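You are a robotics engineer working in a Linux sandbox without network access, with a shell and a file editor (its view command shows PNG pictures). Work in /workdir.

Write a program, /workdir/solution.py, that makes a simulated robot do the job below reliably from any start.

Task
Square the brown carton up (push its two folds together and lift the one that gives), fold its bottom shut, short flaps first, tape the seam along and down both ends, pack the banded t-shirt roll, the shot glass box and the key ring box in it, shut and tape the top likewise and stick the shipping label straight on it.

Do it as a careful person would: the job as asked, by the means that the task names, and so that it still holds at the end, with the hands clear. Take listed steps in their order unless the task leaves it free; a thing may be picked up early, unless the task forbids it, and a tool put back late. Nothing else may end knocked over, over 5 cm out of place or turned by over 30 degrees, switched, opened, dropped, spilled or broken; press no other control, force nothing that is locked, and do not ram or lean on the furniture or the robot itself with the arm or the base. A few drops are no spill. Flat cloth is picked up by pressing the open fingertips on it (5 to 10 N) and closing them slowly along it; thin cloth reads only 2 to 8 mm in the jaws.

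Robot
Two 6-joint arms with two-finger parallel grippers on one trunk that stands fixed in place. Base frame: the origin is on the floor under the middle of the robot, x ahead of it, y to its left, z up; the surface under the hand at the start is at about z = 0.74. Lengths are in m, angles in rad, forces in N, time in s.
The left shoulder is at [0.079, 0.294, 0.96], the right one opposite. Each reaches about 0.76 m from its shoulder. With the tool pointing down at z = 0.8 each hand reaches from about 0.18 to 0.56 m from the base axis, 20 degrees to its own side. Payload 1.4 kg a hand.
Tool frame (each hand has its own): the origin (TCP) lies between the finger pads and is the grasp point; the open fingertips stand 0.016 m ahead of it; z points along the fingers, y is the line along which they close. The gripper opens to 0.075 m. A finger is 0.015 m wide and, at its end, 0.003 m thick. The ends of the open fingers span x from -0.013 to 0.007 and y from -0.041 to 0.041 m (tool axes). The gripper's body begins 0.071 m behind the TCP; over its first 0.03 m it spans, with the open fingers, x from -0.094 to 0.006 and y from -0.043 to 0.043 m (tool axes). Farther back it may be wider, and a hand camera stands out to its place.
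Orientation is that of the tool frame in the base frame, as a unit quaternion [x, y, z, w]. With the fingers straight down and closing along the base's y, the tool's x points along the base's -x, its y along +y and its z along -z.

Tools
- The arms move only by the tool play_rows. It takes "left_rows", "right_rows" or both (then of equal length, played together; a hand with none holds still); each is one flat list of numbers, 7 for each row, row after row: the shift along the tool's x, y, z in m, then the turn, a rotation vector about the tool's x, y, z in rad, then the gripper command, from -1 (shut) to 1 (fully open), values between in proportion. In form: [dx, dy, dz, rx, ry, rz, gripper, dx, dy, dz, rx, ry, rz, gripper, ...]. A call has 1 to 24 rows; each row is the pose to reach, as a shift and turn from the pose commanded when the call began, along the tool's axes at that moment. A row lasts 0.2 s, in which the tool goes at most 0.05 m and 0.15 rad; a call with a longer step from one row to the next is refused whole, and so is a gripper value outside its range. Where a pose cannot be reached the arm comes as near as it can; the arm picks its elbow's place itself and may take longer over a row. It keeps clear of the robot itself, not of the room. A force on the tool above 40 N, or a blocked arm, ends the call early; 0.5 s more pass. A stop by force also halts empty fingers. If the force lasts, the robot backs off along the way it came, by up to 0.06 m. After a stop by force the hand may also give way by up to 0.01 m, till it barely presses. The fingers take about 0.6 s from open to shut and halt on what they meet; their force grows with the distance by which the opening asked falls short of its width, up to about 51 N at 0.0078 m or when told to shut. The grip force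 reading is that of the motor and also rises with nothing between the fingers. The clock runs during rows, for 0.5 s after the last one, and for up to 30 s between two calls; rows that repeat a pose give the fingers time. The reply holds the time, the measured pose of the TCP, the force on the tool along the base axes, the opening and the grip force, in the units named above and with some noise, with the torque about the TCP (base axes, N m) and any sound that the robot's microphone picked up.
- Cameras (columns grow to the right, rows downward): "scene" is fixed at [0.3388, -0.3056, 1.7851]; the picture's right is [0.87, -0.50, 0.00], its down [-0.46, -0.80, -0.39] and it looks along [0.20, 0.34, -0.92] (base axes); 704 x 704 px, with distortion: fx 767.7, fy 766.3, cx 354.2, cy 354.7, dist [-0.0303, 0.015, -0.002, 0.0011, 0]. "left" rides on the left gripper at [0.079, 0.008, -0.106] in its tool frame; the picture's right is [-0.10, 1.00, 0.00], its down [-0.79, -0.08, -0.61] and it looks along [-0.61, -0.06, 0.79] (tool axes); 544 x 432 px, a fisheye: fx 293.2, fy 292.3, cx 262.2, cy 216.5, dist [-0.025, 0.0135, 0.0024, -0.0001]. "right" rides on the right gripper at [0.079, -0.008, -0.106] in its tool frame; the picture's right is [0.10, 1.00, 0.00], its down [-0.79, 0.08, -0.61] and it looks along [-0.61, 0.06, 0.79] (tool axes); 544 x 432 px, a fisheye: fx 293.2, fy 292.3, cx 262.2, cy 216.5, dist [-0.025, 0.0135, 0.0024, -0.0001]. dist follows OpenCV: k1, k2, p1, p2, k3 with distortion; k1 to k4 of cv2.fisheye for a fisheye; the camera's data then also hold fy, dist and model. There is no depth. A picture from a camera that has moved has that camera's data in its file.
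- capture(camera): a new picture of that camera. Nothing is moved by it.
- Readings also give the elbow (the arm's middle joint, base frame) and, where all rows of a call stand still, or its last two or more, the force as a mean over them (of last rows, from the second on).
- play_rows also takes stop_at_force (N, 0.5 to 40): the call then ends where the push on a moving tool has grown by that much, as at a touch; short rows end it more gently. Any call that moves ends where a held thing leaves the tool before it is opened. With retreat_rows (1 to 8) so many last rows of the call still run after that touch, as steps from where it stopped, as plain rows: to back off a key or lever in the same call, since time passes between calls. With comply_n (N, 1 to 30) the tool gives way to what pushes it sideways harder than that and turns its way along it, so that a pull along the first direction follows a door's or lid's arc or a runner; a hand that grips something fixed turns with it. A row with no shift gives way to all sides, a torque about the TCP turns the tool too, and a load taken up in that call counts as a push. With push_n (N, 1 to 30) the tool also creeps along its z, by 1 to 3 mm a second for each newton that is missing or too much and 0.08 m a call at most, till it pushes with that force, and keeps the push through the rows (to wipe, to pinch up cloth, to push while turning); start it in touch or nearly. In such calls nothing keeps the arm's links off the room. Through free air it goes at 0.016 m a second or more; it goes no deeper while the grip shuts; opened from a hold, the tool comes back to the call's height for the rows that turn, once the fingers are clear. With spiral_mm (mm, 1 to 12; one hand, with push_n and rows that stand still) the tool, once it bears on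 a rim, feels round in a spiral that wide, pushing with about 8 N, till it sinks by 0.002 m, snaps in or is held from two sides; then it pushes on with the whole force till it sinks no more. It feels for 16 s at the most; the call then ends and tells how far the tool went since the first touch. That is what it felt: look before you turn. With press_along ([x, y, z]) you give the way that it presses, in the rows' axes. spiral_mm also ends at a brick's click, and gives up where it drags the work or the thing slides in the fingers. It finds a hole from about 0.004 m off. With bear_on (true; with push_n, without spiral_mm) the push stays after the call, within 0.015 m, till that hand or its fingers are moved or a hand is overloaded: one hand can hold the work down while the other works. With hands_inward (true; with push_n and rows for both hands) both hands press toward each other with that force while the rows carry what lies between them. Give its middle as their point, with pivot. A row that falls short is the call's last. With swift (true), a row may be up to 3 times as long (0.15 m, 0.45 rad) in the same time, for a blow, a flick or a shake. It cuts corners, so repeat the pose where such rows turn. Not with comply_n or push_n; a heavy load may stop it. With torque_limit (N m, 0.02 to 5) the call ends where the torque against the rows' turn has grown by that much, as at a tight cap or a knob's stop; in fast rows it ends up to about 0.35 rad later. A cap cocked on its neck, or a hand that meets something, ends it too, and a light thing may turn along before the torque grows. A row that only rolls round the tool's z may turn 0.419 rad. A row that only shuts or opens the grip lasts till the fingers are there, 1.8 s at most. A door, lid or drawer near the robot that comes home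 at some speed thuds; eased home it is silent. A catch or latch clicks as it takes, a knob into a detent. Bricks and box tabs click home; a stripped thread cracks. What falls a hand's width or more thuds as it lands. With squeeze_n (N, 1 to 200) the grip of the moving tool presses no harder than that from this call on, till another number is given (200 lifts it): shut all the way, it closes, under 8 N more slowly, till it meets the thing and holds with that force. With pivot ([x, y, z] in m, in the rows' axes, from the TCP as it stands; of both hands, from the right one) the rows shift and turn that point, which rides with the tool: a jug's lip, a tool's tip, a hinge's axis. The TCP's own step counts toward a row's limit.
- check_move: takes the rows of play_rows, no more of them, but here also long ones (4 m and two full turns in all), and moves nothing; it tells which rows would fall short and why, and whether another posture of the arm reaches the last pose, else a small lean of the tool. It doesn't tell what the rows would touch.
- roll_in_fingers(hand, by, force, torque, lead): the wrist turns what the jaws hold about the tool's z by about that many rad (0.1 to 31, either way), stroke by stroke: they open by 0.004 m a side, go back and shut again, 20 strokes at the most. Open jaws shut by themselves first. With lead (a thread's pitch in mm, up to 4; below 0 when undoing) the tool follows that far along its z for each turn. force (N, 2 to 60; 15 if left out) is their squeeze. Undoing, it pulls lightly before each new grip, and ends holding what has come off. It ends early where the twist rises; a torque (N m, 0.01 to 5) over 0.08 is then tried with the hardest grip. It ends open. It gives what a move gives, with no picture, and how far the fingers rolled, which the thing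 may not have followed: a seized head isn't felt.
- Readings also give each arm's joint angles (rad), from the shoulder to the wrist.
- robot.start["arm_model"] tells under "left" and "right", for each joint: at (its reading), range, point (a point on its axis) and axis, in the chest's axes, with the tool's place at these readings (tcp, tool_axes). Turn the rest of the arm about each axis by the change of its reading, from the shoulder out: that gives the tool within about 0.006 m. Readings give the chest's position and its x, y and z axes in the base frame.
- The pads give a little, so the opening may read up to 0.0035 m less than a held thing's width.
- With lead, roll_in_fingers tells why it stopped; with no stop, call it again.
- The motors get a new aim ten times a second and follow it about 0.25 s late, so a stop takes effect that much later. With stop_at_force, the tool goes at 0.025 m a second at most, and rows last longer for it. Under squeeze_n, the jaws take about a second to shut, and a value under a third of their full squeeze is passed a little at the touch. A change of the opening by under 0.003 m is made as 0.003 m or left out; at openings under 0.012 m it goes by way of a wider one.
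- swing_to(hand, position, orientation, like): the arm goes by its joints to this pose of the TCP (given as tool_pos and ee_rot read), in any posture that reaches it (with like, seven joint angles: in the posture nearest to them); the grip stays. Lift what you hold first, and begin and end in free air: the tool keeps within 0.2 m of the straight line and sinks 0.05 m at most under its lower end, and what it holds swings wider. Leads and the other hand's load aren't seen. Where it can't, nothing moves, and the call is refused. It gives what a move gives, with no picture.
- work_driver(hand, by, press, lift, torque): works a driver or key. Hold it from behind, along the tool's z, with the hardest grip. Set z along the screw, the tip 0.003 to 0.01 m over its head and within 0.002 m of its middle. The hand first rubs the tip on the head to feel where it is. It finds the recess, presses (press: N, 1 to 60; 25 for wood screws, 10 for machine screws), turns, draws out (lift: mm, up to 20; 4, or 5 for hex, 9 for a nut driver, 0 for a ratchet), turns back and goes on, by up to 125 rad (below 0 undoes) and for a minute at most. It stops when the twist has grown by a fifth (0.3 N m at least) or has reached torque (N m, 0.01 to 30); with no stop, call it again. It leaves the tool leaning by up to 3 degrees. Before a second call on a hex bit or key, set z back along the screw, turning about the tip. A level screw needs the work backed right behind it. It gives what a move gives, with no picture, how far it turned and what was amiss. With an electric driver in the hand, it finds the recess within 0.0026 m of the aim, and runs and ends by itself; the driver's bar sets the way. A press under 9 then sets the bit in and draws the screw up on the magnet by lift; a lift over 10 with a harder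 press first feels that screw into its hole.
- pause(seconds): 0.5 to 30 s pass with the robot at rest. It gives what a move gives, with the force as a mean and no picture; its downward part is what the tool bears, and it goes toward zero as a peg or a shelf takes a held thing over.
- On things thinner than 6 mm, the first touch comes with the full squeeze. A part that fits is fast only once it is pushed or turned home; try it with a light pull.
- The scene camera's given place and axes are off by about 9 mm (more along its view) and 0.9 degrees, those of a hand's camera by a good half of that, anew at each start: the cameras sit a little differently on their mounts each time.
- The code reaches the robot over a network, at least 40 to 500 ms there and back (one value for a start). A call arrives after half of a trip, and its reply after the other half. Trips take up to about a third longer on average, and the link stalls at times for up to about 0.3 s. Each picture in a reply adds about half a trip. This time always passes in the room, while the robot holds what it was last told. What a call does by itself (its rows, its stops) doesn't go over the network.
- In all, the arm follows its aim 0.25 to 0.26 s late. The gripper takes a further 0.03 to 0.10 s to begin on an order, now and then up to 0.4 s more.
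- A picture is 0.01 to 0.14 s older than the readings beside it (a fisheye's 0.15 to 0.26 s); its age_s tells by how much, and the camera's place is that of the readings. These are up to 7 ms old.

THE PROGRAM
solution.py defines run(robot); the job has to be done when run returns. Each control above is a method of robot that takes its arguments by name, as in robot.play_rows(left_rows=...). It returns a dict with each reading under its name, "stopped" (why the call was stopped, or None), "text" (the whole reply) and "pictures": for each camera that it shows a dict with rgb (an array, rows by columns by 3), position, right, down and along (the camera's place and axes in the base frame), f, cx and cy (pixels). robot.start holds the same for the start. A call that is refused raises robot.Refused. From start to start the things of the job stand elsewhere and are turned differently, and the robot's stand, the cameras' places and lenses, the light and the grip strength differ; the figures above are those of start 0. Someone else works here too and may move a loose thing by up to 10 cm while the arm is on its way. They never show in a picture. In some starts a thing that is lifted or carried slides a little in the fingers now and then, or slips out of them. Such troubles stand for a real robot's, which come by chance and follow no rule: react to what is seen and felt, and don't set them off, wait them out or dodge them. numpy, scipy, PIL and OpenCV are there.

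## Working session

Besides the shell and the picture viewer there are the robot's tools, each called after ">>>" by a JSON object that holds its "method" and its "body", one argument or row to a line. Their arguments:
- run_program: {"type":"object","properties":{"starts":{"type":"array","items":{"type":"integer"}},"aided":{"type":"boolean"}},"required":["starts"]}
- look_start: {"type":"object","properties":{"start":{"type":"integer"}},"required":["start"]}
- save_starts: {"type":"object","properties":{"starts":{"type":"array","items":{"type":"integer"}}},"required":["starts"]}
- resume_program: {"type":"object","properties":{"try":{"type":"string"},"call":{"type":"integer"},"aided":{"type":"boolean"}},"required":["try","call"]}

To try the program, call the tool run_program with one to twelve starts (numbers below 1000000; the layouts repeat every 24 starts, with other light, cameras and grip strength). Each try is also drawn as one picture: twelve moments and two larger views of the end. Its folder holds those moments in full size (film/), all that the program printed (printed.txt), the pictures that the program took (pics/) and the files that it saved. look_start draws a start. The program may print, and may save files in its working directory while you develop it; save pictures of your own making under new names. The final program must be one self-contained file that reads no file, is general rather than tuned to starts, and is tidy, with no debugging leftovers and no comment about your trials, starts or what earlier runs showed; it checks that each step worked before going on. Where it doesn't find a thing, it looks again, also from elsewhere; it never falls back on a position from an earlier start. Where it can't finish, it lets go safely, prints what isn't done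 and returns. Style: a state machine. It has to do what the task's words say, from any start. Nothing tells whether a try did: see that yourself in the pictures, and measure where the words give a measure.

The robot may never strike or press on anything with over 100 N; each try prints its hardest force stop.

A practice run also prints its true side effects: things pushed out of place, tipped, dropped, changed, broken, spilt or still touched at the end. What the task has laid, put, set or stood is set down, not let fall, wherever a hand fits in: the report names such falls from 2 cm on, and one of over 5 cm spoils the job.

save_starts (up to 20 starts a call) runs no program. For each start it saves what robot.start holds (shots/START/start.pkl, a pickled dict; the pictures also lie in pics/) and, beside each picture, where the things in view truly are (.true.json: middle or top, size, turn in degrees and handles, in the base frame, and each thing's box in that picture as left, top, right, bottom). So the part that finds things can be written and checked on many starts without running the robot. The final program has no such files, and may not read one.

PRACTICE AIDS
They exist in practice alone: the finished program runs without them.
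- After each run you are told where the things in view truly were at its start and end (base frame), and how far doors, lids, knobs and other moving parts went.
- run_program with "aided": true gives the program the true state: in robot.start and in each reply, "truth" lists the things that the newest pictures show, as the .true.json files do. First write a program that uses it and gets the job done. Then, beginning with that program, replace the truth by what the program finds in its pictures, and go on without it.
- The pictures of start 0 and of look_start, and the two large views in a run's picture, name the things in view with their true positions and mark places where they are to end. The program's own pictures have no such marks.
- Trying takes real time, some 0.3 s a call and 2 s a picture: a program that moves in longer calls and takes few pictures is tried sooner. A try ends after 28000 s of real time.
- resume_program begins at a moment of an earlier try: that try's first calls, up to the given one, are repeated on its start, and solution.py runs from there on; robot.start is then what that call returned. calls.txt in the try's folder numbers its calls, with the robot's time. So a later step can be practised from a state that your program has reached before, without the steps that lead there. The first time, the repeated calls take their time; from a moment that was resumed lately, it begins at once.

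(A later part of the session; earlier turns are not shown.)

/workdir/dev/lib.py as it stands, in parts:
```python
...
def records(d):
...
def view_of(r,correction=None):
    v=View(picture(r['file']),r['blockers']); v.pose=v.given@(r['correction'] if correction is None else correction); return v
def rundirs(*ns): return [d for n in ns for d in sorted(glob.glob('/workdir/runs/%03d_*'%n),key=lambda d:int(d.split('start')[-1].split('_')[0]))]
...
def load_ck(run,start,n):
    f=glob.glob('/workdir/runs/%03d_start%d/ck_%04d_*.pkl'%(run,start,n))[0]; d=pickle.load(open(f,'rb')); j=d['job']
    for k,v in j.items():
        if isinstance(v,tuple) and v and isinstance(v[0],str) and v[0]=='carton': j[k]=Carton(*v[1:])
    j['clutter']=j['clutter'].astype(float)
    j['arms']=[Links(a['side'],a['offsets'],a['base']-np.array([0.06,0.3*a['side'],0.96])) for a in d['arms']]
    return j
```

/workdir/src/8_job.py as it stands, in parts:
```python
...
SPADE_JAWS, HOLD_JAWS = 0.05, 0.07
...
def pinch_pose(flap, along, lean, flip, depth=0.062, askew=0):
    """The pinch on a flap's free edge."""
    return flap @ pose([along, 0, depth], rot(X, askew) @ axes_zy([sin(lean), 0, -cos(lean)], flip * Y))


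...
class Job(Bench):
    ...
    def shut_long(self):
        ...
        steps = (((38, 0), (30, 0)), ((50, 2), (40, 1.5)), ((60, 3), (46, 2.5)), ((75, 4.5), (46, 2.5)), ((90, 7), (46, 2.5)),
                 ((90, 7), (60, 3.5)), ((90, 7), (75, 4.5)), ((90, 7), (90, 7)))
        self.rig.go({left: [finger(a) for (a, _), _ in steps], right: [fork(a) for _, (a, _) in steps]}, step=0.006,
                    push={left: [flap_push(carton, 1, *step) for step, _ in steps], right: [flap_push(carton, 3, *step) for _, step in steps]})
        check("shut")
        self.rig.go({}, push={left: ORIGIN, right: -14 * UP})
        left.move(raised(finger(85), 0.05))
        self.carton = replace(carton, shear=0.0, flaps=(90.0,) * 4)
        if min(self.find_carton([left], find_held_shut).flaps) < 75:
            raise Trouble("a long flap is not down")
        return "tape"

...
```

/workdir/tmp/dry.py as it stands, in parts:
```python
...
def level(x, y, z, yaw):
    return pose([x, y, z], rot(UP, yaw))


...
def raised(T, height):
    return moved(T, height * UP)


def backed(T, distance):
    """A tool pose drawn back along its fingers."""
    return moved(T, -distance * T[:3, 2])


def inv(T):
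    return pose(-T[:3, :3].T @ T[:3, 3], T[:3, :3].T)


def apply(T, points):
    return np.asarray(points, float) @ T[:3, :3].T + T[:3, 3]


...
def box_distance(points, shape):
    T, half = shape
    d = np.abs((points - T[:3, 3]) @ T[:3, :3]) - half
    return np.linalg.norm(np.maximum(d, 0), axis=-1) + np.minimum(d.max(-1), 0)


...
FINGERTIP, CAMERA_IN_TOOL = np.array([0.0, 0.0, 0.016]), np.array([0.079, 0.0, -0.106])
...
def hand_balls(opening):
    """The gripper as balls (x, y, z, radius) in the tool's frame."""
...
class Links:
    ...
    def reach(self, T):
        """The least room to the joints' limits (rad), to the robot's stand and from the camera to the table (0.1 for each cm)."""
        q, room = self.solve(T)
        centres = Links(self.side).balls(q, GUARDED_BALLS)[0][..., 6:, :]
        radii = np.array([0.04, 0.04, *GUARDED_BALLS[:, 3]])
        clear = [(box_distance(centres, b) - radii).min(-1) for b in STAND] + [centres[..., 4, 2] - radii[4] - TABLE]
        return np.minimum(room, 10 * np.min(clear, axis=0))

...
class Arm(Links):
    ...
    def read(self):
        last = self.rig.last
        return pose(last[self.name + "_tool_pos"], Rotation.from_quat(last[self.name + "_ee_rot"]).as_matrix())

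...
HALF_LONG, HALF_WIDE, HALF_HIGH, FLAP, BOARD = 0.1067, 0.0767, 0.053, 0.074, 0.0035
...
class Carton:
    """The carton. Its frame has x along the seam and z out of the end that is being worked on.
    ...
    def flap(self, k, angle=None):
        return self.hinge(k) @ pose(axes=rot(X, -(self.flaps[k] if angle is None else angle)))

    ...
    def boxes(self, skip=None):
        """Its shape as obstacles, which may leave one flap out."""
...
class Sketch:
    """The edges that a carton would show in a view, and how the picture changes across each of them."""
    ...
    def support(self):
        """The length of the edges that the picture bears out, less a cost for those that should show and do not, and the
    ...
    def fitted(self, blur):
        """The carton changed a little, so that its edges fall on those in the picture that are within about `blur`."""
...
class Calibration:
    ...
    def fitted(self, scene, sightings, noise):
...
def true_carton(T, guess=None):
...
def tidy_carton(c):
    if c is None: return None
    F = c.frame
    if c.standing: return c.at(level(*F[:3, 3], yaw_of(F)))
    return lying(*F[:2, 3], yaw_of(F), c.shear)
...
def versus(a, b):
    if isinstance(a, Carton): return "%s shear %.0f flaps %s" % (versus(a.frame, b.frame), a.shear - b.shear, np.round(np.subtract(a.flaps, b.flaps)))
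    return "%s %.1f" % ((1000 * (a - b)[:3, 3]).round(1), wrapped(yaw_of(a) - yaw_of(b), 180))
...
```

View /workdir/tmp/a.png

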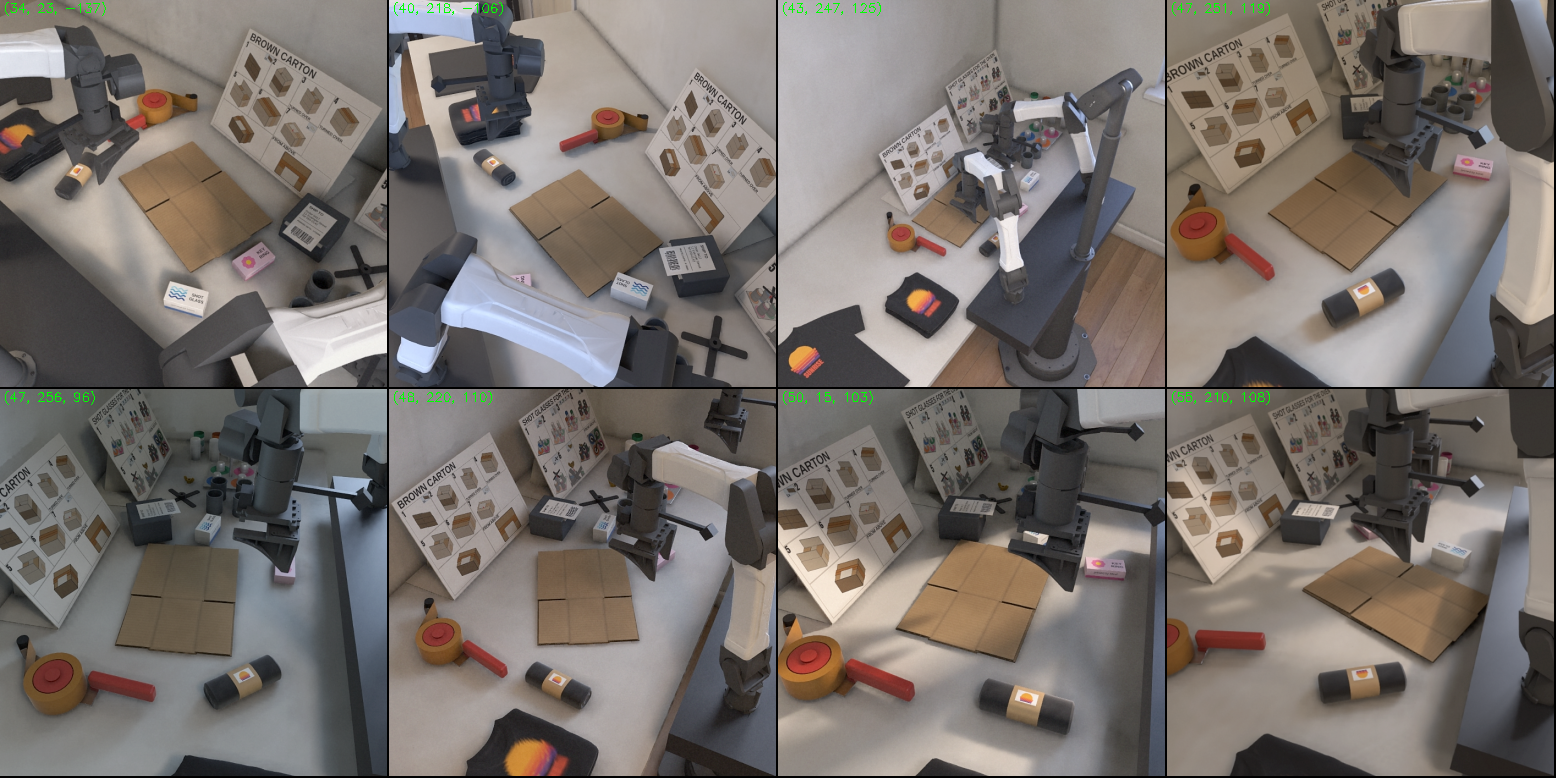

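```bash
cd /workdir; dev/pic 103:2 5 1.2 218 223 227 231 235; grep -E "^#2(1[6-9]|2[0-9]|3[0-4]) " runs/103_start2/moves.txt | cut -c1-170; grep -h "check bent\|check finger\|check pressed" runs/103_*/log.txt runs/087*/log.txt| awk '{print $2,$5,$6,$7,$9,$15,$16,$17,$18,$19}' | paste - - - | head -50
```

```text
#216 latch 1927 l 15 at [381   8 993] F [-5  2 -1] q [0.42 0.4  0.   1.58 0.97 0.85 1.75] gap 0.0
#217 latch 1929 l 10 at [384   7 930] F [1 1 8] q [0.42 0.47 0.   1.74 0.73 0.85 1.76] gap 0.0
#219 latch 1933 r 17 at [ 270    5 1016] F [0 1 0] q [ 0.78 -0.3   0.    2.37 -0.02  1.15 -0.3 ] gap 0.05
#220 latch 1934 r 2 at [274  15 980] F [1 0 3] q [ 0.8  -0.2   0.    2.46 -0.21  1.16 -0.3 ] gap 0.05
#221 latch 1935 r 5 at [273  16 980] F [-1 -2  0] q [ 0.8  -0.2   0.    2.46 -0.21  1.16 -0.28] gap 0.0027
#222 latch 1937 r 13 at [332  -4 952] F [-5 -5  7] q [ 0.39  0.45  0.    2.24 -0.78  0.34  0.82] gap 0.0032
#224 latch 1940 l 5 at [ 384    6 1005] F [ 9 -2  2] q [0.42 0.4  0.   1.52 1.02 0.84 1.75] gap 0.0
#225 latch 1942 l 15 at [358 124 977] F [ 1 -2  0] q [ 0.35 -0.1   0.    2.04  0.58  1.2   0.28] gap 0.0
#226 latch 1943 l 6 at [364 125 960] F [-1  2  7] q [ 0.33 -0.11  0.    2.13  0.45  1.19  0.28] gap 0.0
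#228 latch 1945 r 5 at [336  -2 940] F [1 0 1] q [ 0.4   0.48  0.    2.24 -0.8   0.37  0.87] gap 0.0158
#229 latch 1946 r 3 at [334 -47 941] F [ 0  2 -2] q [ 0.28  0.42  0.    2.26 -0.55  0.26  0.71] gap 0.0158
#230 latch 1947 l 6 at [367 125 945] F [-1  3 12] q [ 0.33 -0.08  0.    2.16  0.39  1.2   0.28] gap 0.0
#232 latch 1949 l 6 at [330 135 985] F [ 2 -1  0] q [ 0.34 -0.24  0.    2.12  0.62  1.2   0.29] gap 0.0
#233 latch 1951 l 8 at [ 317  302 1001] F [2 0 1] q [ 0.   -0.23  0.    1.93  1.07  1.59  0.02] gap 0.0
#234 latch 1951 r 14 at [ 284 -305  999] F [-1  1 -2] q [ 0.   -0.23  0.    1.95  1.19  1.58 -0.07] gap 0.0158
bent [0.38 0.084 0.867] 72.9 [93. 68. 87. -1.] 	finger [0.38 0.082 0.866] 72.4 [89. 69. 87. -1.] 	pressed [0.379 0.083 0.866] 72.6 [90. 90. 90. -1.] 
bent [0.367 0.075 0.793] 72.7 [95. 67. 88. 0.] 	finger [0.364 0.075 0.793] 72.7 [88. 69. 88. 0.] 	pressed [0.365 0.075 0.792] 72.8 [90. 88. 90. 0.] 
bent [0.368 0.077 0.867] 71.0 [92. 68. 87. -1.] 	finger [0.369 0.076 0.866] 70.7 [89. 70. 88. -1.] 	pressed [0.368 0.076 0.866] 70.8 [90. 90. 90. -1.] 
bent [0.374 0.076 0.793] 73.9 [94. 68. 88. 0.] 	finger [0.372 0.076 0.792] 73.9 [88. 69. 88. 0.] 	pressed [0.372 0.076 0.792] 73.9 [90. 90. 90. 0.] 
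bent [0.375 0.073 0.867] 73.5 [92. 69. 87. -1.] 	finger [0.375 0.073 0.866] 73.2 [89. 70. 88. -1.] 	pressed [0.374 0.073 0.866] 73.3 [90. 90. 90. -1.] 
bent [0.376 0.07 0.792] 73.8 [92. 68. 88. 1.] 	finger [0.374 0.071 0.792] 74.1 [88. 70. 90. 1.] 	pressed [0.374 0.071 0.792] 74.1 [90. 90. 90. 1.] 
bent [0.366 0.079 0.867] 69.5 [92. 68. 87. -1.] 	finger [0.367 0.078 0.866] 69.2 [89. 69. 87. -1.] 	pressed [0.367 0.078 0.866] 69.2 [90. 90. 90. -1.] 
bent [0.371 0.068 0.792] 73.2 [92. 68. 88. 0.] 	finger [0.368 0.069 0.792] 73.4 [88. 70. 88. 0.] 	pressed [0.369 0.069 0.792] 73.4 [90. 90. 90. 0.] 
bent [0.381 0.081 0.867] 71.3 [92. 69. 87. -1.] 	finger [0.379 0.08 0.866] 71.7 [89. 70. 88. -1.] 	pressed [0.379 0.08 0.866] 71.7 [90. 90. 90. -1.] 
bent [0.374 0.054 0.871] 73.8 [102. 61. 90. -18.] 	finger [0.383 0.06 0.871] 72.8 [ 88. 64. 88. -13.]	pressed [0.398 0.055 0.866] 77.0 [89. 81. 89. -5.] 
bent [0.373 0.073 0.793] 73.3 [94. 68. 88. 1.] 	finger [0.372 0.074 0.792] 73.0 [88. 70. 88. 0.] 	pressed [0.372 0.074 0.792] 73.0 [90. 88. 90. 0.] 
bent [0.37 0.062 0.871] 74.3 [103. 61. 90. -17.] 	finger [0.38 0.067 0.869] 73.0 [ 88. 64. 88. -12.]	pressed [0.399 0.06 0.866] 76.6 [89. 70. 88. -4.] 
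bent [0.381 0.08 0.867] 72.8 [92. 68. 87. -1.] 	finger [0.38 0.079 0.866] 73.0 [89. 69. 87. -1.] 	pressed [0.379 0.079 0.866] 73.0 [90. 90. 90. -1.] 
bent [0.375 0.075 0.793] 73.1 [94. 68. 88. 0.] 	finger [0.375 0.075 0.792] 72.8 [88. 69. 88. -0.] 	pressed [0.375 0.075 0.792] 72.7 [90. 90. 90. -0.] 
bent [0.356 0.057 0.87 yaw flaps [101. 62. 91. -15.]	finger [0.369 0.06 0.872] 67.5 [ 89. 64. 87. -14.]	pressed [0.379 0.055 0.866] 71.4 [90. 84. 89. 0.] 
bent [0.373 0.057 0.795] 72.8 [100. 63. 91. -14.] 	finger [0.374 0.061 0.796] 72.6 [ 88. 64. 88. -13.]	pressed [0.383 0.059 0.792] 74.4 [89. 84. 89. 1.] 
bent [0.373 0.086 0.867] 69.5 [92. 69. 87. -1.] 	finger [0.373 0.085 0.867] 69.5 [89. 70. 88. -1.] 	pressed [0.373 0.085 0.866] 69.6 [90. 90. 90. -1.] 
bent [0.373 0.073 0.793] 72.6 [94. 68. 88. 1.] 	finger [0.371 0.074 0.792] 72.6 [88. 69. 88. 1.] 	pressed [0.371 0.074 0.792] 72.7 [90. 90. 90. 1.] 
bent [0.372 0.061 0.869] 72.5 [100. 64. 90. -13.] 	finger [0.381 0.065 0.872] 71.3 [ 89. 65. 87. -12.]	pressed [0.39 0.062 0.866] 76.9 [90. 84. 89. 0.] 
bent [0.369 0.061 0.792] 72.5 [97. 68. 90. 1.] 	finger [0.368 0.062 0.793] 72.6 [88. 69. 88. 1.] 	pressed [0.368 0.062 0.792] 72.5 [90. 89. 90. 1.] 
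bent [0.38 0.083 0.867] 72.6 [92. 68. 87. -1.] 	finger [0.381 0.083 0.867] 72.1 [89. 69. 87. -1.] 	pressed [0.381 0.083 0.866] 72.1 [90. 89. 90. -1.] 
bent [0.373 0.061 0.869] 74.7 [102. 63. 94. -13.] 	finger [0.385 0.064 0.87 yaw flaps [ 89. 64. 87.	pressed [0.395 0.061 0.866] 78.0 [90. 88. 90. 0.] 
bent [0.37 0.074 0.794] 71.9 [94. 67. 88. 1.] 	finger [0.369 0.074 0.792] 71.7 [88. 69. 88. 1.] 	pressed [0.369 0.074 0.792] 71.7 [90. 90. 90. 1.] 
bent [0.376 0.08 0.868] 72.8 [93. 68. 87. -1.] 	finger [0.377 0.079 0.866] 72.5 [89. 70. 88. -1.] 	pressed [0.377 0.079 0.866] 72.5 [90. 90. 90. -1.] 
bent [0.373 0.068 0.793] 73.1 [94. 68. 88. 1.] 	finger [0.373 0.068 0.792] 73.0 [88. 70. 88. 0.] 	pressed [0.373 0.068 0.792] 73.0 [90. 90. 90. 0.] 
bent [0.372 0.06 0.87 yaw flaps [105. 62. 93. -17.]	finger [0.384 0.065 0.869] 70.9 [ 88. 65. 88. -11.]	pressed [0.394 0.06 0.866] 74.0 [89. 84. 89. -4.] 
bent [0.371 0.058 0.794] 72.5 [101. 65. 93. -11.] 	finger [0.374 0.061 0.795] 72.4 [ 88. 66. 88. -11.]	pressed [0.381 0.06 0.792] 74.4 [90. 88. 90. 0.] 
bent [0.361 0.064 0.869] 72.8 [ 98. 64. 90. -12.]	finger [0.364 0.065 0.867] 72.5 [89. 69. 88. 0.] 	pressed [0.365 0.065 0.866] 72.6 [90. 89. 90. 0.] 
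bent [0.37 0.072 0.793] 73.5 [93. 68. 88. 1.] 	finger [0.368 0.072 0.793] 73.7 [88. 69. 88. 1.] 	pressed [0.368 0.073 0.792] 73.5 [90. 89. 90. 1.] 
bent [0.369 0.061 0.87 yaw flaps [101. 63. 91. -15.]	finger [0.381 0.065 0.871] 70.3 [ 89. 64. 87. -15.]	pressed [0.396 0.058 0.866] 76.1 [89. 80. 89. -2.] 
bent [0.371 0.07 0.869] 73.7 [100. 63. 91. -13.] 	finger [0.378 0.073 0.866] 72.9 [89. 68. 88. 0.] 	pressed [0.377 0.073 0.866] 73.0 [90. 90. 90. 0.] 
bent [0.377 0.082 0.866] 72.6 [92. 69. 87. -1.] 	finger [0.377 0.082 0.866] 72.5 [89. 70. 88. -1.] 	pressed [0.377 0.081 0.866] 72.6 [90. 90. 90. -1.] 
bent [0.377 0.067 0.792] 73.7 [93. 69. 88. -0.] 	finger [0.376 0.068 0.792] 73.9 [88. 70. 89. -0.] 	pressed [0.376 0.067 0.792] 74.0 [90. 90. 90. -0.] 
bent [0.371 0.088 0.867] 70.3 [90. 69. 87. -2.] 	finger [0.37 0.087 0.866] 70.8 [89. 70. 88. -1.] 	pressed [0.369 0.087 0.866] 71.0 [90. 90. 90. -1.] 
bent [0.374 0.072 0.793] 73.1 [94. 68. 88. 1.] 	finger [0.374 0.072 0.793] 73.2 [88. 70. 88. 0.] 	pressed [0.374 0.072 0.792] 73.1 [90. 90. 90. 0.] 
bent [0.372 0.052 0.871] 72.5 [ 90. 61. 92. -22.]	finger [0.388 0.056 0.871] 70.3 [ 89. 64. 87. -23.]	pressed [0.402 0.049 0.866] 74.2 [89. 70. 88. -8.] 
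bent [0.372 0.057 0.792] 73.3 [98. 69. 90. -2.] 	finger [0.369 0.058 0.792] 73.9 [88. 69. 89. -1.] 	pressed [0.369 0.058 0.792] 73.9 [90. 90. 90. -1.] 
bent [0.374 0.055 0.871] 75.2 [104. 61. 92. -18.] 	finger [0.385 0.061 0.87 yaw flaps [ 88. 64. 88.	pressed [0.401 0.056 0.866] 78.4 [90. 85. 89. -5.] 
bent [0.371 0.063 0.792] 73.2 [98. 68. 92. 1.] 	finger [0.37 0.064 0.792] 73.3 [88. 70. 89. 1.] 	pressed [0.37 0.064 0.792] 73.2 [90. 90. 90. 1.] 
bent [0.372 0.078 0.867] 68.3 [92. 69. 87. -1.] 	finger [0.372 0.078 0.866] 68.3 [89. 70. 88. -1.] 	pressed [0.372 0.078 0.866] 68.4 [90. 90. 90. -1.] 
bent [0.374 0.075 0.793] 71.6 [94. 68. 88. 0.] 	finger [0.372 0.075 0.792] 71.7 [88. 69. 88. 0.] 	pressed [0.372 0.075 0.792] 71.7 [90. 90. 90. 0.] 
```

View /workdir/tmp/a.png

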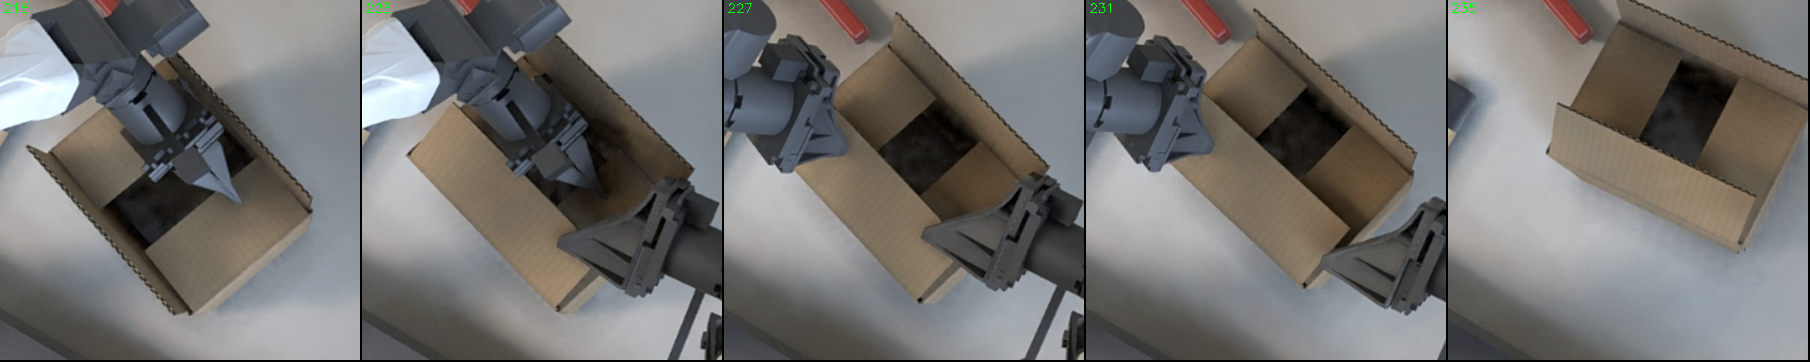

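```bash
cd /workdir; cat src/2_arms.py | sed -n 1,215p
```

```text
# -------------------------------------------------------------------------------------------------------------- arms

UPPER_ARM, FOREARM, FOREARM_BEND, WRIST = 0.264, np.hypot(0.245, 0.06), np.arctan2(0.06, 0.245), 0.074
WRIST_IN_TOOL = np.array([-0.044, 0.0, -0.1663])
FINGERTIP, CAMERA_IN_TOOL = np.array([0.0, 0.0, 0.016]), np.array([0.079, 0.0, -0.106])
DOWN = axes_zx(-UP, -X)
WIDE_OPEN = 0.075
JOINT_LOW = np.array([-2.583, -1.536, 0.035, -1.536, 0.035, -2.059])
JOINT_HIGH = np.array([3.019, 2.059, 3.054, 1.536, 3.107, 2.059])
JOINT_STIFFNESS = np.array([80.0, 80.0, 80.0, 10.0, 10.0, 10.0])
GUARDED_BALLS = np.array([[-0.044, 0, -0.125, 0.071], [-0.044, 0, -0.085, 0.042], [0.085, 0, -0.11, 0.032], [0, 0, 0, 0.035]])
GUARDED_ELBOW = 0.035
STAND = [box(pose(), [-0.3, -0.8, 0.5], [0.16, 0.8, 0.84]), box(pose(), [-0.3, -0.2, 0.5], [0.06, 0.2, 1.5]),
         box(pose(), [0, 0.24, 0.8], [0.098, 0.36, 1.0]), box(pose(), [0, -0.36, 0.8], [0.098, -0.24, 1.0])]
CLUTTER_TOP, TABLE_EDGE = TABLE + 0.075, 0.2
MAP_CORNER, MAP_CELL, MAP_SHAPE = np.array([0.1, -0.75]), 0.005, (160, 300)
NO_BALLS = np.zeros((0, 4))


def tip(place, axes, point=FINGERTIP):
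    """The tool pose that has the given axes and puts a point of the tool, by default the shut fingertips, at a place."""
    return pose(np.asarray(place, float) - axes @ point, axes)


def hand_balls(opening):
    """The gripper as balls (x, y, z, radius) in the tool's frame."""
    w = opening / 2
    finger = np.array([[-0.003, w + 0.002, 0.006, 0.010], [-0.008, w + 0.004, -0.015, 0.014], [-0.028, w + 0.004, -0.018, 0.012],
                       [-0.012, w + 0.007, -0.045, 0.018], [-0.047, w + 0.007, -0.047, 0.018],
                       [-0.018, w + 0.007, -0.078, 0.024], [-0.070, w + 0.007, -0.078, 0.024]])
    body = [[-0.044, 0, -0.088, 0.042], [-0.044, 0, -0.125, 0.055], [0.035, 0, -0.118, 0.018], [0.085, 0, -0.11, 0.03]]
    return np.vstack([finger, finger * [1, -1, 1, 1], body])


class Links:
    """An arm's geometry. The offsets are what its joints truly stand beyond their readings; the shift moves its base."""

    def __init__(self, side, offsets=np.zeros(6), shift=ORIGIN):
        self.side, self.offsets, self.base = side, offsets, np.array([0.06, 0.3 * side, 0.96]) + shift

    def forward(self, q):
        """The tool's poses and the places of shoulder, elbow, knuckle and wrist, for rows of joint readings."""
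        s, q = self.side, q + self.offsets
        azimuth, pitch = -s * q[..., 0:1], q[..., 1:4].sum(-1, keepdims=True) - np.pi / 2
        yaw, roll = s * (q[..., 4:5] - np.pi / 2), -s * q[..., 5:6]
        out = np.concatenate([np.cos(azimuth), np.sin(azimuth), 0 * azimuth], -1)

        def leaning(angle):
            return np.sin(angle) * out + np.cos(angle) * UP

        shoulder = self.base + 0.02 * out
        elbow = shoulder + UPPER_ARM * leaning(q[..., 1:2])
        knuckle = elbow + FOREARM * leaning(q[..., 1:2] + q[..., 2:3] - FOREARM_BEND)
        wrist = knuckle + WRIST * leaning(pitch + np.pi / 2)
        z = np.cos(yaw) * leaning(pitch + np.pi / 2) + np.sin(yaw) * np.cross(UP, out)
        x = -np.cos(roll) * leaning(pitch) - np.sin(roll) * np.cross(z, leaning(pitch))
        T = np.zeros(q.shape[:-1] + (4, 4))
        T[..., :3, :3] = np.stack([x, np.cross(z, x), z], -1)
        T[..., :3, 3] = wrist - T[..., :3, :3] @ WRIST_IN_TOOL
        T[..., 3, 3] = 1
        return T, (shoulder, elbow, knuckle, wrist)

    def solve(self, T):
        """The joint readings for tool poses, and the room left to the nearest limit (rad; below 0 when out of reach)."""
        s, T = self.side, np.asarray(T)
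        x, z = T[..., :3, 0], T[..., :3, 2]
        wrist = T[..., :3, 3] + T[..., :3, :3] @ WRIST_IN_TOOL - self.base
        azimuth = np.arctan2(wrist[..., 1], wrist[..., 0])
        out = np.stack([np.cos(azimuth), np.sin(azimuth), 0 * azimuth], -1)
        yaw = np.arcsin(np.clip((z * np.cross(UP, out)).sum(-1), -1, 1))
        pitch = (np.arctan2(-z[..., 2], (z * out).sum(-1)) + 1.6) % (2 * np.pi) - 1.6
        under = -np.sin(pitch)[..., None] * out - np.cos(pitch)[..., None] * UP
        r, h = (wrist * out).sum(-1) - 0.02 - WRIST * np.cos(pitch), wrist[..., 2] + WRIST * np.sin(pitch)
        far = np.hypot(r, h)
        bend = np.arccos(np.clip((far ** 2 - UPPER_ARM ** 2 - FOREARM ** 2) / (2 * UPPER_ARM * FOREARM), -1, 1))
        lift = np.arctan2(r, h) - np.arctan2(FOREARM * np.sin(bend), UPPER_ARM + FOREARM * np.cos(bend))
        elbow = bend + FOREARM_BEND
        roll = np.arctan2((np.cross(under, x) * z).sum(-1), (under * x).sum(-1))
        q = np.stack([-s * azimuth, lift, elbow, pitch - lift - elbow + np.pi / 2, np.pi / 2 + s * yaw, -s * roll], -1) - self.offsets
        return q, np.minimum(np.minimum(q - JOINT_LOW, JOINT_HIGH - q).min(-1), 12 * (UPPER_ARM + FOREARM - far))

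    def true_pose(self, read):
        """Where the tool is when the robot reads it at a pose."""
        return self.forward(Links(self.side).solve(read)[0])[0]

    def balls(self, q, tool):
        """The centres and radii of the balls that stand for the arm: six up to the knuckle, knuckle, wrist, then the tool's."""
        T, (shoulder, elbow, knuckle, wrist) = self.forward(q)
        links = [(shoulder + elbow) / 2] + [elbow + t * (knuckle - elbow) for t in (0, 0.2, 0.4, 0.6, 0.8, 1)] + [wrist]
        held = tool[:, :3] @ np.swapaxes(T[..., :3, :3], -1, -2) + T[..., None, :3, 3]
        return np.concatenate([np.stack(links, -2), held], -2), np.array([0.05, 0.05, 0.04, 0.04, 0.04, 0.04, 0.06, 0.06, *tool[:, 3]])

    def reach(self, T):
        """The least room to the joints' limits (rad), to the robot's stand and from the camera to the table (0.1 for each cm)."""
        q, room = self.solve(T)
        centres = Links(self.side).balls(q, GUARDED_BALLS)[0][..., 6:, :]
        radii = np.array([0.04, 0.04, *GUARDED_BALLS[:, 3]])
        clear = [(box_distance(centres, b) - radii).min(-1) for b in STAND] + [centres[..., 4, 2] - radii[4] - TABLE]
        return np.minimum(room, 10 * np.min(clear, axis=0))

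    def bearing(self, place):
        return float(np.degrees(np.arctan2(place[1] - self.base[1], place[0] - self.base[0])))


@dataclass
class Room:
    """What an arm has to keep clear of: boxes, a map of the distances to the clutter on the table, and the other arm."""
    boxes: list
    clutter: np.ndarray
    other_arm: tuple = None

    def distances(self, points):
        """The distances of points from the clutter and from each box."""
        cell = np.clip(np.round((points[..., :2] - MAP_CORNER) / MAP_CELL).astype(int), 0, np.array(MAP_SHAPE) - 1)
        clutter = np.hypot(self.clutter[cell[..., 0], cell[..., 1]], np.maximum(points[..., 2] - CLUTTER_TOP, 0))
        return np.stack([clutter] + [box_distance(points, b) for b in self.boxes], -1)

    def clearances(self, arm, q, tool):
        """The least distances of an arm from the table (first), the stand, the things and the other arm."""
        centres, radii = arm.balls(q, tool)
        lower, sizes = centres[..., 4:, :], radii[4:]
        least = [(lower[..., 2] - sizes).min(-1) - TABLE] + [(box_distance(lower[..., 2:, :], b) - sizes[2:]).min(-1) for b in STAND]
        least += list(np.moveaxis((self.distances(lower) - sizes[:, None]).min(-2), -1, 0))
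        if self.other_arm is not None:
            others, other_radii = self.other_arm
            square = (centres ** 2).sum(-1)[..., None] + (others ** 2).sum(-1) - 2 * centres @ others.T
            least.append((np.sqrt(np.maximum(square, 0)) - radii[:, None] - other_radii).min((-1, -2)))
        return np.stack(least, -1)


def ease(arm, poses, room, tool):
    """The room that an arm has at the worst of its poses: to its limits (rad), or to the things (0.1 at a touch, 0.15 for each cm)."""
    clear = room.clearances(arm, arm.solve(poses)[0], tool)[..., 1 + len(STAND):].min((-1, -2))
    return np.minimum(arm.reach(poses).min(-1), 0.1 + 15 * clear)


def choose(arm, poses_for, options, room, tool, cost=lambda *option: 0.0):
    """The option whose poses are easiest, less its cost."""
    options = list(options)
    poses = np.array([poses_for(*option) for option in options])
    in_reach = arm.reach(poses).min(-1)
    score = np.minimum(ease(arm, poses, room, tool), 0.35) + 5 * np.minimum(in_reach - 0.05, 0)
    best = int(np.argmax(score - [cost(*option) for option in options]))
    if in_reach[best] < 0:
        raise Trouble(f"the {arm.name} hand cannot reach")
    return options[best]


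def find_way(arm, start, goal, tool, room, margin):
    """Rows of joint angles that lead from start to goal round the obstacles, and how far they cut into the margin."""
    ends = arm.solve([start, goal])[0]
    tight = np.minimum(room.clearances(arm, ends, tool), margin)
    end_balls = arm.balls(ends, tool)[0]
    t = np.linspace(0, 1, 12, endpoint=False)[:, None]

    def lay(vias):
        knots = [np.broadcast_to(ends[0], vias[:, 0].shape), *np.swapaxes(vias, 0, 1), np.broadcast_to(ends[1], vias[:, 0].shape)]
        return np.concatenate([a[:, None] + t * (b - a)[:, None] for a, b in zip(knots, knots[1:])] + [knots[-1][:, None]], 1)

    def judge(vias):
        q = lay(vias)
        centres = arm.balls(q, tool)[0]
        away = [np.linalg.norm(centres - balls, axis=-1).max(-1)[..., None] for balls in end_balls]
        wanted = np.minimum(margin, np.minimum(*[clear + 0.12 * d for clear, d in zip(tight, away)]))
        cut = np.maximum(wanted - room.clearances(arm, q, tool), 0).max(-1)
        outward = np.stack([np.cos(q[..., 0]), -arm.side * np.sin(q[..., 0])], -1)
        cut = np.maximum(cut, 0.07 - ((centres[..., 7, :2] - arm.base[:2]) * outward).sum(-1))
        steps = np.linalg.norm(np.diff(centres, axis=1), axis=-1).max(-1)
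        carried_high = 3 * (arm.load.weight > 0) * centres[..., -1, 2].max(1)
        return steps.sum(1) + 2 * (steps ** 2).sum(1) + carried_high + 60 * cut.max(1) + 10 * cut.sum(1), cut.max(1)

    def limited(vias):
        return np.clip(vias, np.maximum(JOINT_LOW + 0.06, [-9, -9, 0.55, -9, -9, -9]), JOINT_HIGH - 0.06)

    seeds = [[ends[0] + k / 4 * (ends[1] - ends[0]) for k in (1, 2, 3)]]
    for back, height in ((0.0, 0.05), (0.0, 0.12), (0.05, 0.03), (0.06, 0.1)):
        first, last = arm.solve([raised(backed(T, back), height) for T in (start, goal)])[0]
        seeds += [limited(np.array([first, (first + last) / 2 - [0, lift, 0, -lift, 0, 0], last])) for lift in (0, 0.3)]
    seeds, dice, found = np.array(seeds), np.random.default_rng(0), []
    costs, cuts = judge(seeds)
    for i in np.argsort(costs)[:3]:
        best, cost, cut = seeds[i], costs[i], cuts[i]
        for rounds in range(35):
            if cut < 0.002 and (i == 0 or rounds > 10):
                break
            noise = dice.choice([0.03, 0.08, 0.2, 0.5], (32, 1, 1)) * (dice.normal(size=(32, 1, 6)) + dice.normal(size=(32, 3, 6)))
            tries = limited(best + noise * (dice.random((32, 3, 1)) < 0.6))
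            new_costs, new_cuts = judge(tries)
            k = int(np.argmin(new_costs))
            if new_costs[k] < cost:
                best, cost, cut = tries[k], new_costs[k], new_cuts[k]
        found.append((cut, best))
        if cut < 0.3 * margin:
            break
    cut, best = min(found, key=lambda way: way[0])
    return lay(best[None])[0], cut


def thinned(poses, step=0.04, turn=7.5):
    """The same way in as few rows as the limits of a row allow."""
    fine = [poses[0]]
    for A, B in zip(poses, poses[1:]):
        d, a = apart(A, B)
        n = int(5 * max(d / step, a / turn)) + 1
        fine += [blend(A, B, (i + 1) / n) for i in range(n)]
    rows = [fine[0]]
    for T, following in zip(fine[1:], fine[2:]):
        if not near(rows[-1], following, step, turn):
            rows.append(T)
    return rows[1:] + [fine[-1]]


Load = namedtuple("Load", "balls weight middle point", defaults=(NO_BALLS, 0.0, FINGERTIP, FINGERTIP))
Load.__doc__ = "What a hand holds, in the tool's frame: its shape, weight, centre of mass and the point that does the pushing."
```

```bash
cd /workdir; grep -h "check skid\|check bent" runs/103_*/log.txt | sed 's/\[ /[/g; s/ \]/]/g' | awk '{printf "%s %s %s %s %s %s %s %s %s\n", $2,$5,$6,$7,$9,$15,$16,$17,$18}' | paste - - | head -24
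```

```text
skid [0.384 0.08 0.866] 73.8 [92. -2. 85. -1.]	bent [0.38 0.084 0.867] 72.9 [93. 68. 87. -1.]
skid [0.369 0.07 0.792] 72.3 [94. 0. 84. 0.]	bent [0.367 0.075 0.793] 72.7 [95. 67. 88. 0.]
skid [0.37 0.072 0.866] 71.9 [92. -2. 85. -1.]	bent [0.368 0.077 0.867] 71.0 [92. 68. 87. -1.]
skid [0.376 0.072 0.792] 73.4 [95. 0. 85. 1.]	bent [0.374 0.076 0.793] 73.9 [94. 68. 88. 0.]
skid [0.378 0.067 0.866] 74.2 [93. -2. 84. -1.]	bent [0.375 0.073 0.867] 73.5 [92. 69. 87. -1.]
skid [0.375 0.065 0.792] 72.7 [92. 0. 85. 1.]	bent [0.376 0.07 0.792] 73.8 [92. 68. 88. 1.]
skid [0.371 0.076 0.866] 71.0 [91. -2. 85. -2.]	bent [0.366 0.079 0.867] 69.5 [92. 68. 87. -1.]
skid [0.371 0.066 0.792] 72.5 [92. 0. 84. 0.]	bent [0.371 0.068 0.792] 73.2 [92. 68. 88. 0.]
skid [0.383 0.078 0.866] 72.0 [91. -2. 84. -1.]	bent [0.381 0.081 0.867] 71.3 [92. 69. 87. -1.]
skid [0.375 0.052 0.866] 71.0 [99. -2. 90. -2.]	bent [0.374 0.054 0.871] 73.8 [102. 61. 90. -18.]
skid [0.376 0.068 0.792] 72.8 [94. 1. 84. 1.]	bent [0.373 0.073 0.793] 73.3 [94. 68. 88. 1.]
skid [0.37 0.061 0.866] 71.7 [100. -2. 90. -2.]	bent [0.37 0.062 0.871] 74.3 [103. 61. 90. -17.]
skid [0.383 0.076 0.866] 73.4 [91. -2. 85. -1.]	bent [0.381 0.08 0.867] 72.8 [92. 68. 87. -1.]
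skid [0.375 0.069 0.792] 71.9 [94. 0. 85. 0.]	bent [0.375 0.075 0.793] 73.1 [94. 68. 88. 0.]
skid [0.361 0.054 0.866] 67.7 [98. -2. 90. -2.]	bent [0.356 0.057 0.87] 69.5 [101. 62. 91. -15.]
skid [0.375 0.055 0.792] 71.3 [98. 0. 90. 1.]	bent [0.373 0.057 0.795] 72.8 [100. 63. 91. -14.]
skid [0.378 0.081 0.866] 71.0 [92. -2. 85. -2.]	bent [0.373 0.086 0.867] 69.5 [92. 69. 87. -1.]
skid [0.374 0.069 0.792] 71.9 [95. 0. 85. 1.]	bent [0.373 0.073 0.793] 72.6 [94. 68. 88. 1.]
skid [0.373 0.061 0.866] 70.9 [97. -2. 90. -1.]	bent [0.372 0.061 0.869] 72.5 [100. 64. 90. -13.]
skid [0.372 0.058 0.792] 72.3 [97. -0. 89. 1.]	bent [0.369 0.061 0.792] 72.5 [97. 68. 90. 1.]
```

```bash
cd /workdir; cat > tmp/lt.py <<'E'
exec(open('/workdir/dev/lib.py').read())
arms=[]
for d in rundirs(103):
    f=sorted(glob.glob(d+'/ck_*latch*'))
    if f: arms.append(load_ck(103,int(d.split('start')[-1]),int(os.path.basename(f[0])[3:7]))['arms'][1])
print(len(arms))
for z in (0.865,0.793):
  for spot in ((0.37,0.06,73),(0.375,0.075,73),(0.365,0.05,69)):
    c=Carton(level(spot[0],spot[1],z,spot[2]))
    for lean in (-68,-73,-78,-83):
        P=[raised(backed(pinch_pose(c.flap(1,0),0.085,lean,-1),0.01),0.035)]+[pinch_pose(c.flap(1,a),0.085,lean,-1) for a in (0,36,72)]; P.append(backed(P[-1],0.045))
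        r=np.array([a.reach(P) for a in arms])
        b=hand_balls(0); pts=apply(P[3],b[:,:3]); 
        print(z,spot,lean,r.min(0).round(2),np.median(r,0).round(2),'clear %.0f'%(1000*(box_distance(pts,c.boxes()[4])-b[:,3]).min()))
E
python3 tmp/lt.py
```

```text
11
0.865 (0.37, 0.06, 73) -68 [0.62 0.51 0.58 0.27 0.16] [0.63 0.52 0.6  0.29 0.18] clear 2
0.865 (0.37, 0.06, 73) -73 [0.52 0.43 0.54 0.35 0.22] [0.54 0.44 0.57 0.36 0.24] clear 10
0.865 (0.37, 0.06, 73) -78 [0.43 0.35 0.46 0.22 0.26] [0.44 0.36 0.48 0.28 0.31] clear 19
0.865 (0.37, 0.06, 73) -83 [0.35 0.27 0.38 0.07 0.05] [0.36 0.28 0.4  0.13 0.12] clear 27
0.865 (0.375, 0.075, 73) -68 [0.65 0.56 0.61 0.31 0.19] [0.67 0.57 0.63 0.32 0.21] clear 2
0.865 (0.375, 0.075, 73) -73 [0.56 0.47 0.59 0.38 0.26] [0.57 0.48 0.61 0.4  0.28] clear 10
0.865 (0.375, 0.075, 73) -78 [0.47 0.39 0.5  0.23 0.25] [0.48 0.4  0.52 0.29 0.31] clear 19
0.865 (0.375, 0.075, 73) -83 [0.38 0.32 0.42 0.09 0.06] [0.4  0.33 0.45 0.15 0.13] clear 27
0.865 (0.365, 0.05, 69) -68 [0.51 0.47 0.55 0.33 0.21] [0.59 0.48 0.58 0.35 0.22] clear 2
0.865 (0.365, 0.05, 69) -73 [0.46 0.39 0.46 0.3  0.28] [0.5  0.4  0.49 0.37 0.3 ] clear 10
0.865 (0.365, 0.05, 69) -78 [0.4  0.3  0.37 0.14 0.16] [0.41 0.31 0.4  0.21 0.23] clear 19
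0.865 (0.365, 0.05, 69) -83 [ 0.31  0.23  0.3   0.   -0.03] [0.32 0.24 0.32 0.07 0.04] clear 27
0.793 (0.37, 0.06, 73) -68 [0.39 0.33 0.5  0.27 0.16] [0.41 0.34 0.54 0.29 0.18] clear 2
0.793 (0.37, 0.06, 73) -73 [0.31 0.26 0.42 0.09 0.19] [0.32 0.27 0.46 0.16 0.23] clear 10
0.793 (0.37, 0.06, 73) -78 [ 0.23  0.2   0.3  -0.09 -0.09] [ 0.25  0.21  0.37 -0.02 -0.01] clear 19
0.793 (0.37, 0.06, 73) -83 [ 0.17  0.11  0.04 -0.25 -0.31] [ 0.18  0.17  0.11 -0.18 -0.23] clear 27
0.793 (0.375, 0.075, 73) -68 [0.44 0.38 0.55 0.31 0.19] [0.45 0.4  0.59 0.32 0.21] clear 2
0.793 (0.375, 0.075, 73) -73 [0.36 0.31 0.47 0.1  0.17] [0.37 0.33 0.51 0.17 0.24] clear 10
0.793 (0.375, 0.075, 73) -78 [ 0.28  0.25  0.31 -0.06 -0.08] [ 0.29  0.27  0.38  0.   -0.01] clear 19
0.793 (0.375, 0.075, 73) -83 [ 0.22  0.13  0.07 -0.21 -0.28] [ 0.23  0.19  0.14 -0.14 -0.21] clear 27
0.793 (0.365, 0.05, 69) -68 [0.35 0.2  0.34 0.17 0.21] [0.36 0.26 0.37 0.25 0.22] clear 2
0.793 (0.365, 0.05, 69) -73 [ 0.26  0.16  0.26 -0.03  0.02] [0.28 0.21 0.29 0.04 0.11] clear 10
0.793 (0.365, 0.05, 69) -78 [ 0.19  0.14  0.19 -0.2  -0.23] [ 0.2   0.16  0.22 -0.13 -0.15] clear 19
0.793 (0.365, 0.05, 69) -83 [ 0.12  0.08 -0.03 -0.35 -0.44] [ 0.13  0.11  0.04 -0.28 -0.36] clear 27
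```

```bash
cd /workdir; cat > tmp/hs.py <<'E'
exec(open('/workdir/dev/lib.py').read())
for d in rundirs(103):
    for r in records(d):
        if r['kind']=='find_held_shut':
            v=view_of(r); g=r['args'][0]; c=g
            for blur in (0.008,0.004,0.002): c=replace(Sketch(v,c).fitted(blur),flaps=g.flaps)
            sc,share=Sketch(v,c).support(); t=tidy_carton(true_carton(r['T'],g))
            tips=apply(inv(raised(c.frame,HALF_HIGH))@r['at']['right'],np.array([FINGERTIP+0.007*X+s*HOLD_JAWS/2*Y for s in (1,-1)]))
            print(d[-11:],r['n'],r['camera'],'share %.2f'%share,versus(c,t)[:34] if t else None,'moved',versus(c.frame,g.frame),(1000*tips[:,1:]).round().ravel())
E
python3 tmp/hs.py; grep -h "^top " runs/103*/log.txt runs/087*/log.txt | awk '{printf "%.0f ",1000*$2}'
```

```text
/103_start1 251 scene share 0.65 [-0.8 -0.2 -1.3] -0.1 shear -0 fla moved [ 1.3 -1.4  0. ] 0.6 [ 17.  -4. -24.  -5.]
/103_start1 432 scene share 0.63 [-2.7 -1.1  0.9] -0.0 shear 0 flap moved [-0.4  0.   0. ] -0.1 [ 18.  -6. -22.  -8.]
/103_start5 275 scene share 0.82 [-0.5 -0.5 -1.3] -0.2 shear -0 fla moved [ 1.8 -3.4  0. ] 1.0 [ 19.  -5. -23.  -6.]
/103_start5 469 scene share 0.77 [-0.9  0.3  0.9] -0.1 shear 0 flap moved [1.  0.9 0. ] 0.0 [ 16.  -6. -25.  -7.]
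/103_start7 232 scene share 0.76 [-1.1 -0.3 -1.3] -0.2 shear -0 fla moved [ 2.3 -5.1  0. ] 1.7 [ 21.  -5. -21.  -6.]
/103_start7 414 scene share 0.77 [-3.   0.   0.8] 0.0 shear 1 flaps moved [-1.2  0.   0. ] 0.1 [ 16.  -7. -25.  -8.]
103_start14 250 scene share 0.57 [-1.7 -0.7 -1.3] 0.6 shear -0 flap moved [ 1.  -3.5  0. ] 0.9 [ 20.  -5. -22.  -6.]
103_start14 429 scene share 0.58 [-3.1 -1.4  0.9] 0.1 shear 0 flaps moved [-0.8  0.   0. ] -0.0 [ 17.  -7. -24.  -8.]
103_start15 260 scene share 0.81 [-2.  -0.4 -1.3] -0.4 shear -0 fla moved [ 1.8 -3.6  0. ] 0.8 [ 19.  -6. -22.  -7.]
103_start15 304 scene share 0.80 [-1.9 -1.2 -1.3] -0.4 shear -0 fla moved [ 4.7 -7.4  0. ] 0.7 [ 23.  -6. -19.  -7.]
103_start15 490 scene share 0.85 [-1.8  0.4  0.8] -0.0 shear 0 flap moved [-1.3  0.9  0. ] 0.1 [ 14.  -8. -27.  -9.]
103_start16 243 scene share 0.61 [-1.5  0.4 -1.3] 0.2 shear -0 flap moved [ 2.4 -3.   0. ] 0.7 [ 18.  -4. -24.  -5.]
103_start16 425 scene share 0.63 [-3.5 -0.6  0.9] 0.1 shear 0 flaps moved [-0.9 -0.   0. ] -0.2 [ 17.  -6. -23.  -7.]
103_start18 358 scene share 0.00 [ 0.6  0.8 -1.3] -0.2 shear -1 fla moved [ 1.2 -1.5  0. ] 0.6 [ 17.  -5. -24.  -6.]
103_start18 378 scene share 0.00 [ 0.6  1.  -1.3] -0.3 shear -1 fla moved [ 3.2 -2.9  0. ] 0.5 [ 19.  -5. -23.  -6.]
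103_start18 398 scene share 0.00 [ 0.3  0.7 -1.3] -0.1 shear -0 fla moved [ 2.5 -2.3  0. ] 0.2 [ 18.  -5. -23.  -6.]
103_start18 418 scene share 0.00 [ 0.9  1.2 -1.3] -0.1 shear -0 fla moved [ 3.5 -2.7  0. ] 0.4 [ 20.  -5. -22.  -6.]
103_start19 248 scene share 0.67 [-3.5 -0.1 -1.4] 0.0 shear -0 flap moved [ 0.4 -3.3  0. ] 1.3 [ 19.  -6. -23.  -7.]
103_start19 430 scene share 0.71 [-4.6 -0.4  0.8] 0.2 shear 1 flaps moved [-1.4 -0.3  0. ] -0.0 [ 15.  -7. -25.  -9.]
103_start20 236 scene share 0.62 [-1.9 -1.1 -1.3] -0.1 shear 0 flap moved [ 1.8 -3.1  0. ] 0.8 [ 18.  -4. -23.  -5.]
103_start20 416 scene share 0.62 [-3.4 -0.9  0.7] 0.0 shear 1 flaps moved [-0.6 -0.2  0. ] -0.4 [ 18.  -6. -22.  -7.]
103_start21 330 scene share 0.59 [-3.3 -0.2 -1.3] 0.2 shear -0 flap moved [ 0.3 -3.7  0. ] 2.1 [ 18.  -8. -25.  -9.]
103_start21 510 scene share 0.64 [-4.4 -0.4  0.8] 0.5 shear 1 flaps moved [-1.  -0.4  0. ] 0.2 [ 17. -10. -23. -11.]
-3 -5 -1 -1 5 0 -1 2 -2 -1 -3 -2 -6 -1 -2 -4 -5 -1 -2 -4 -0 -2 10 -0 1 -1 -2 1 -1 -1 -2 -1 -1 -2 -2 -0 -4 1 -1 -1 -3 -1 -2 
```

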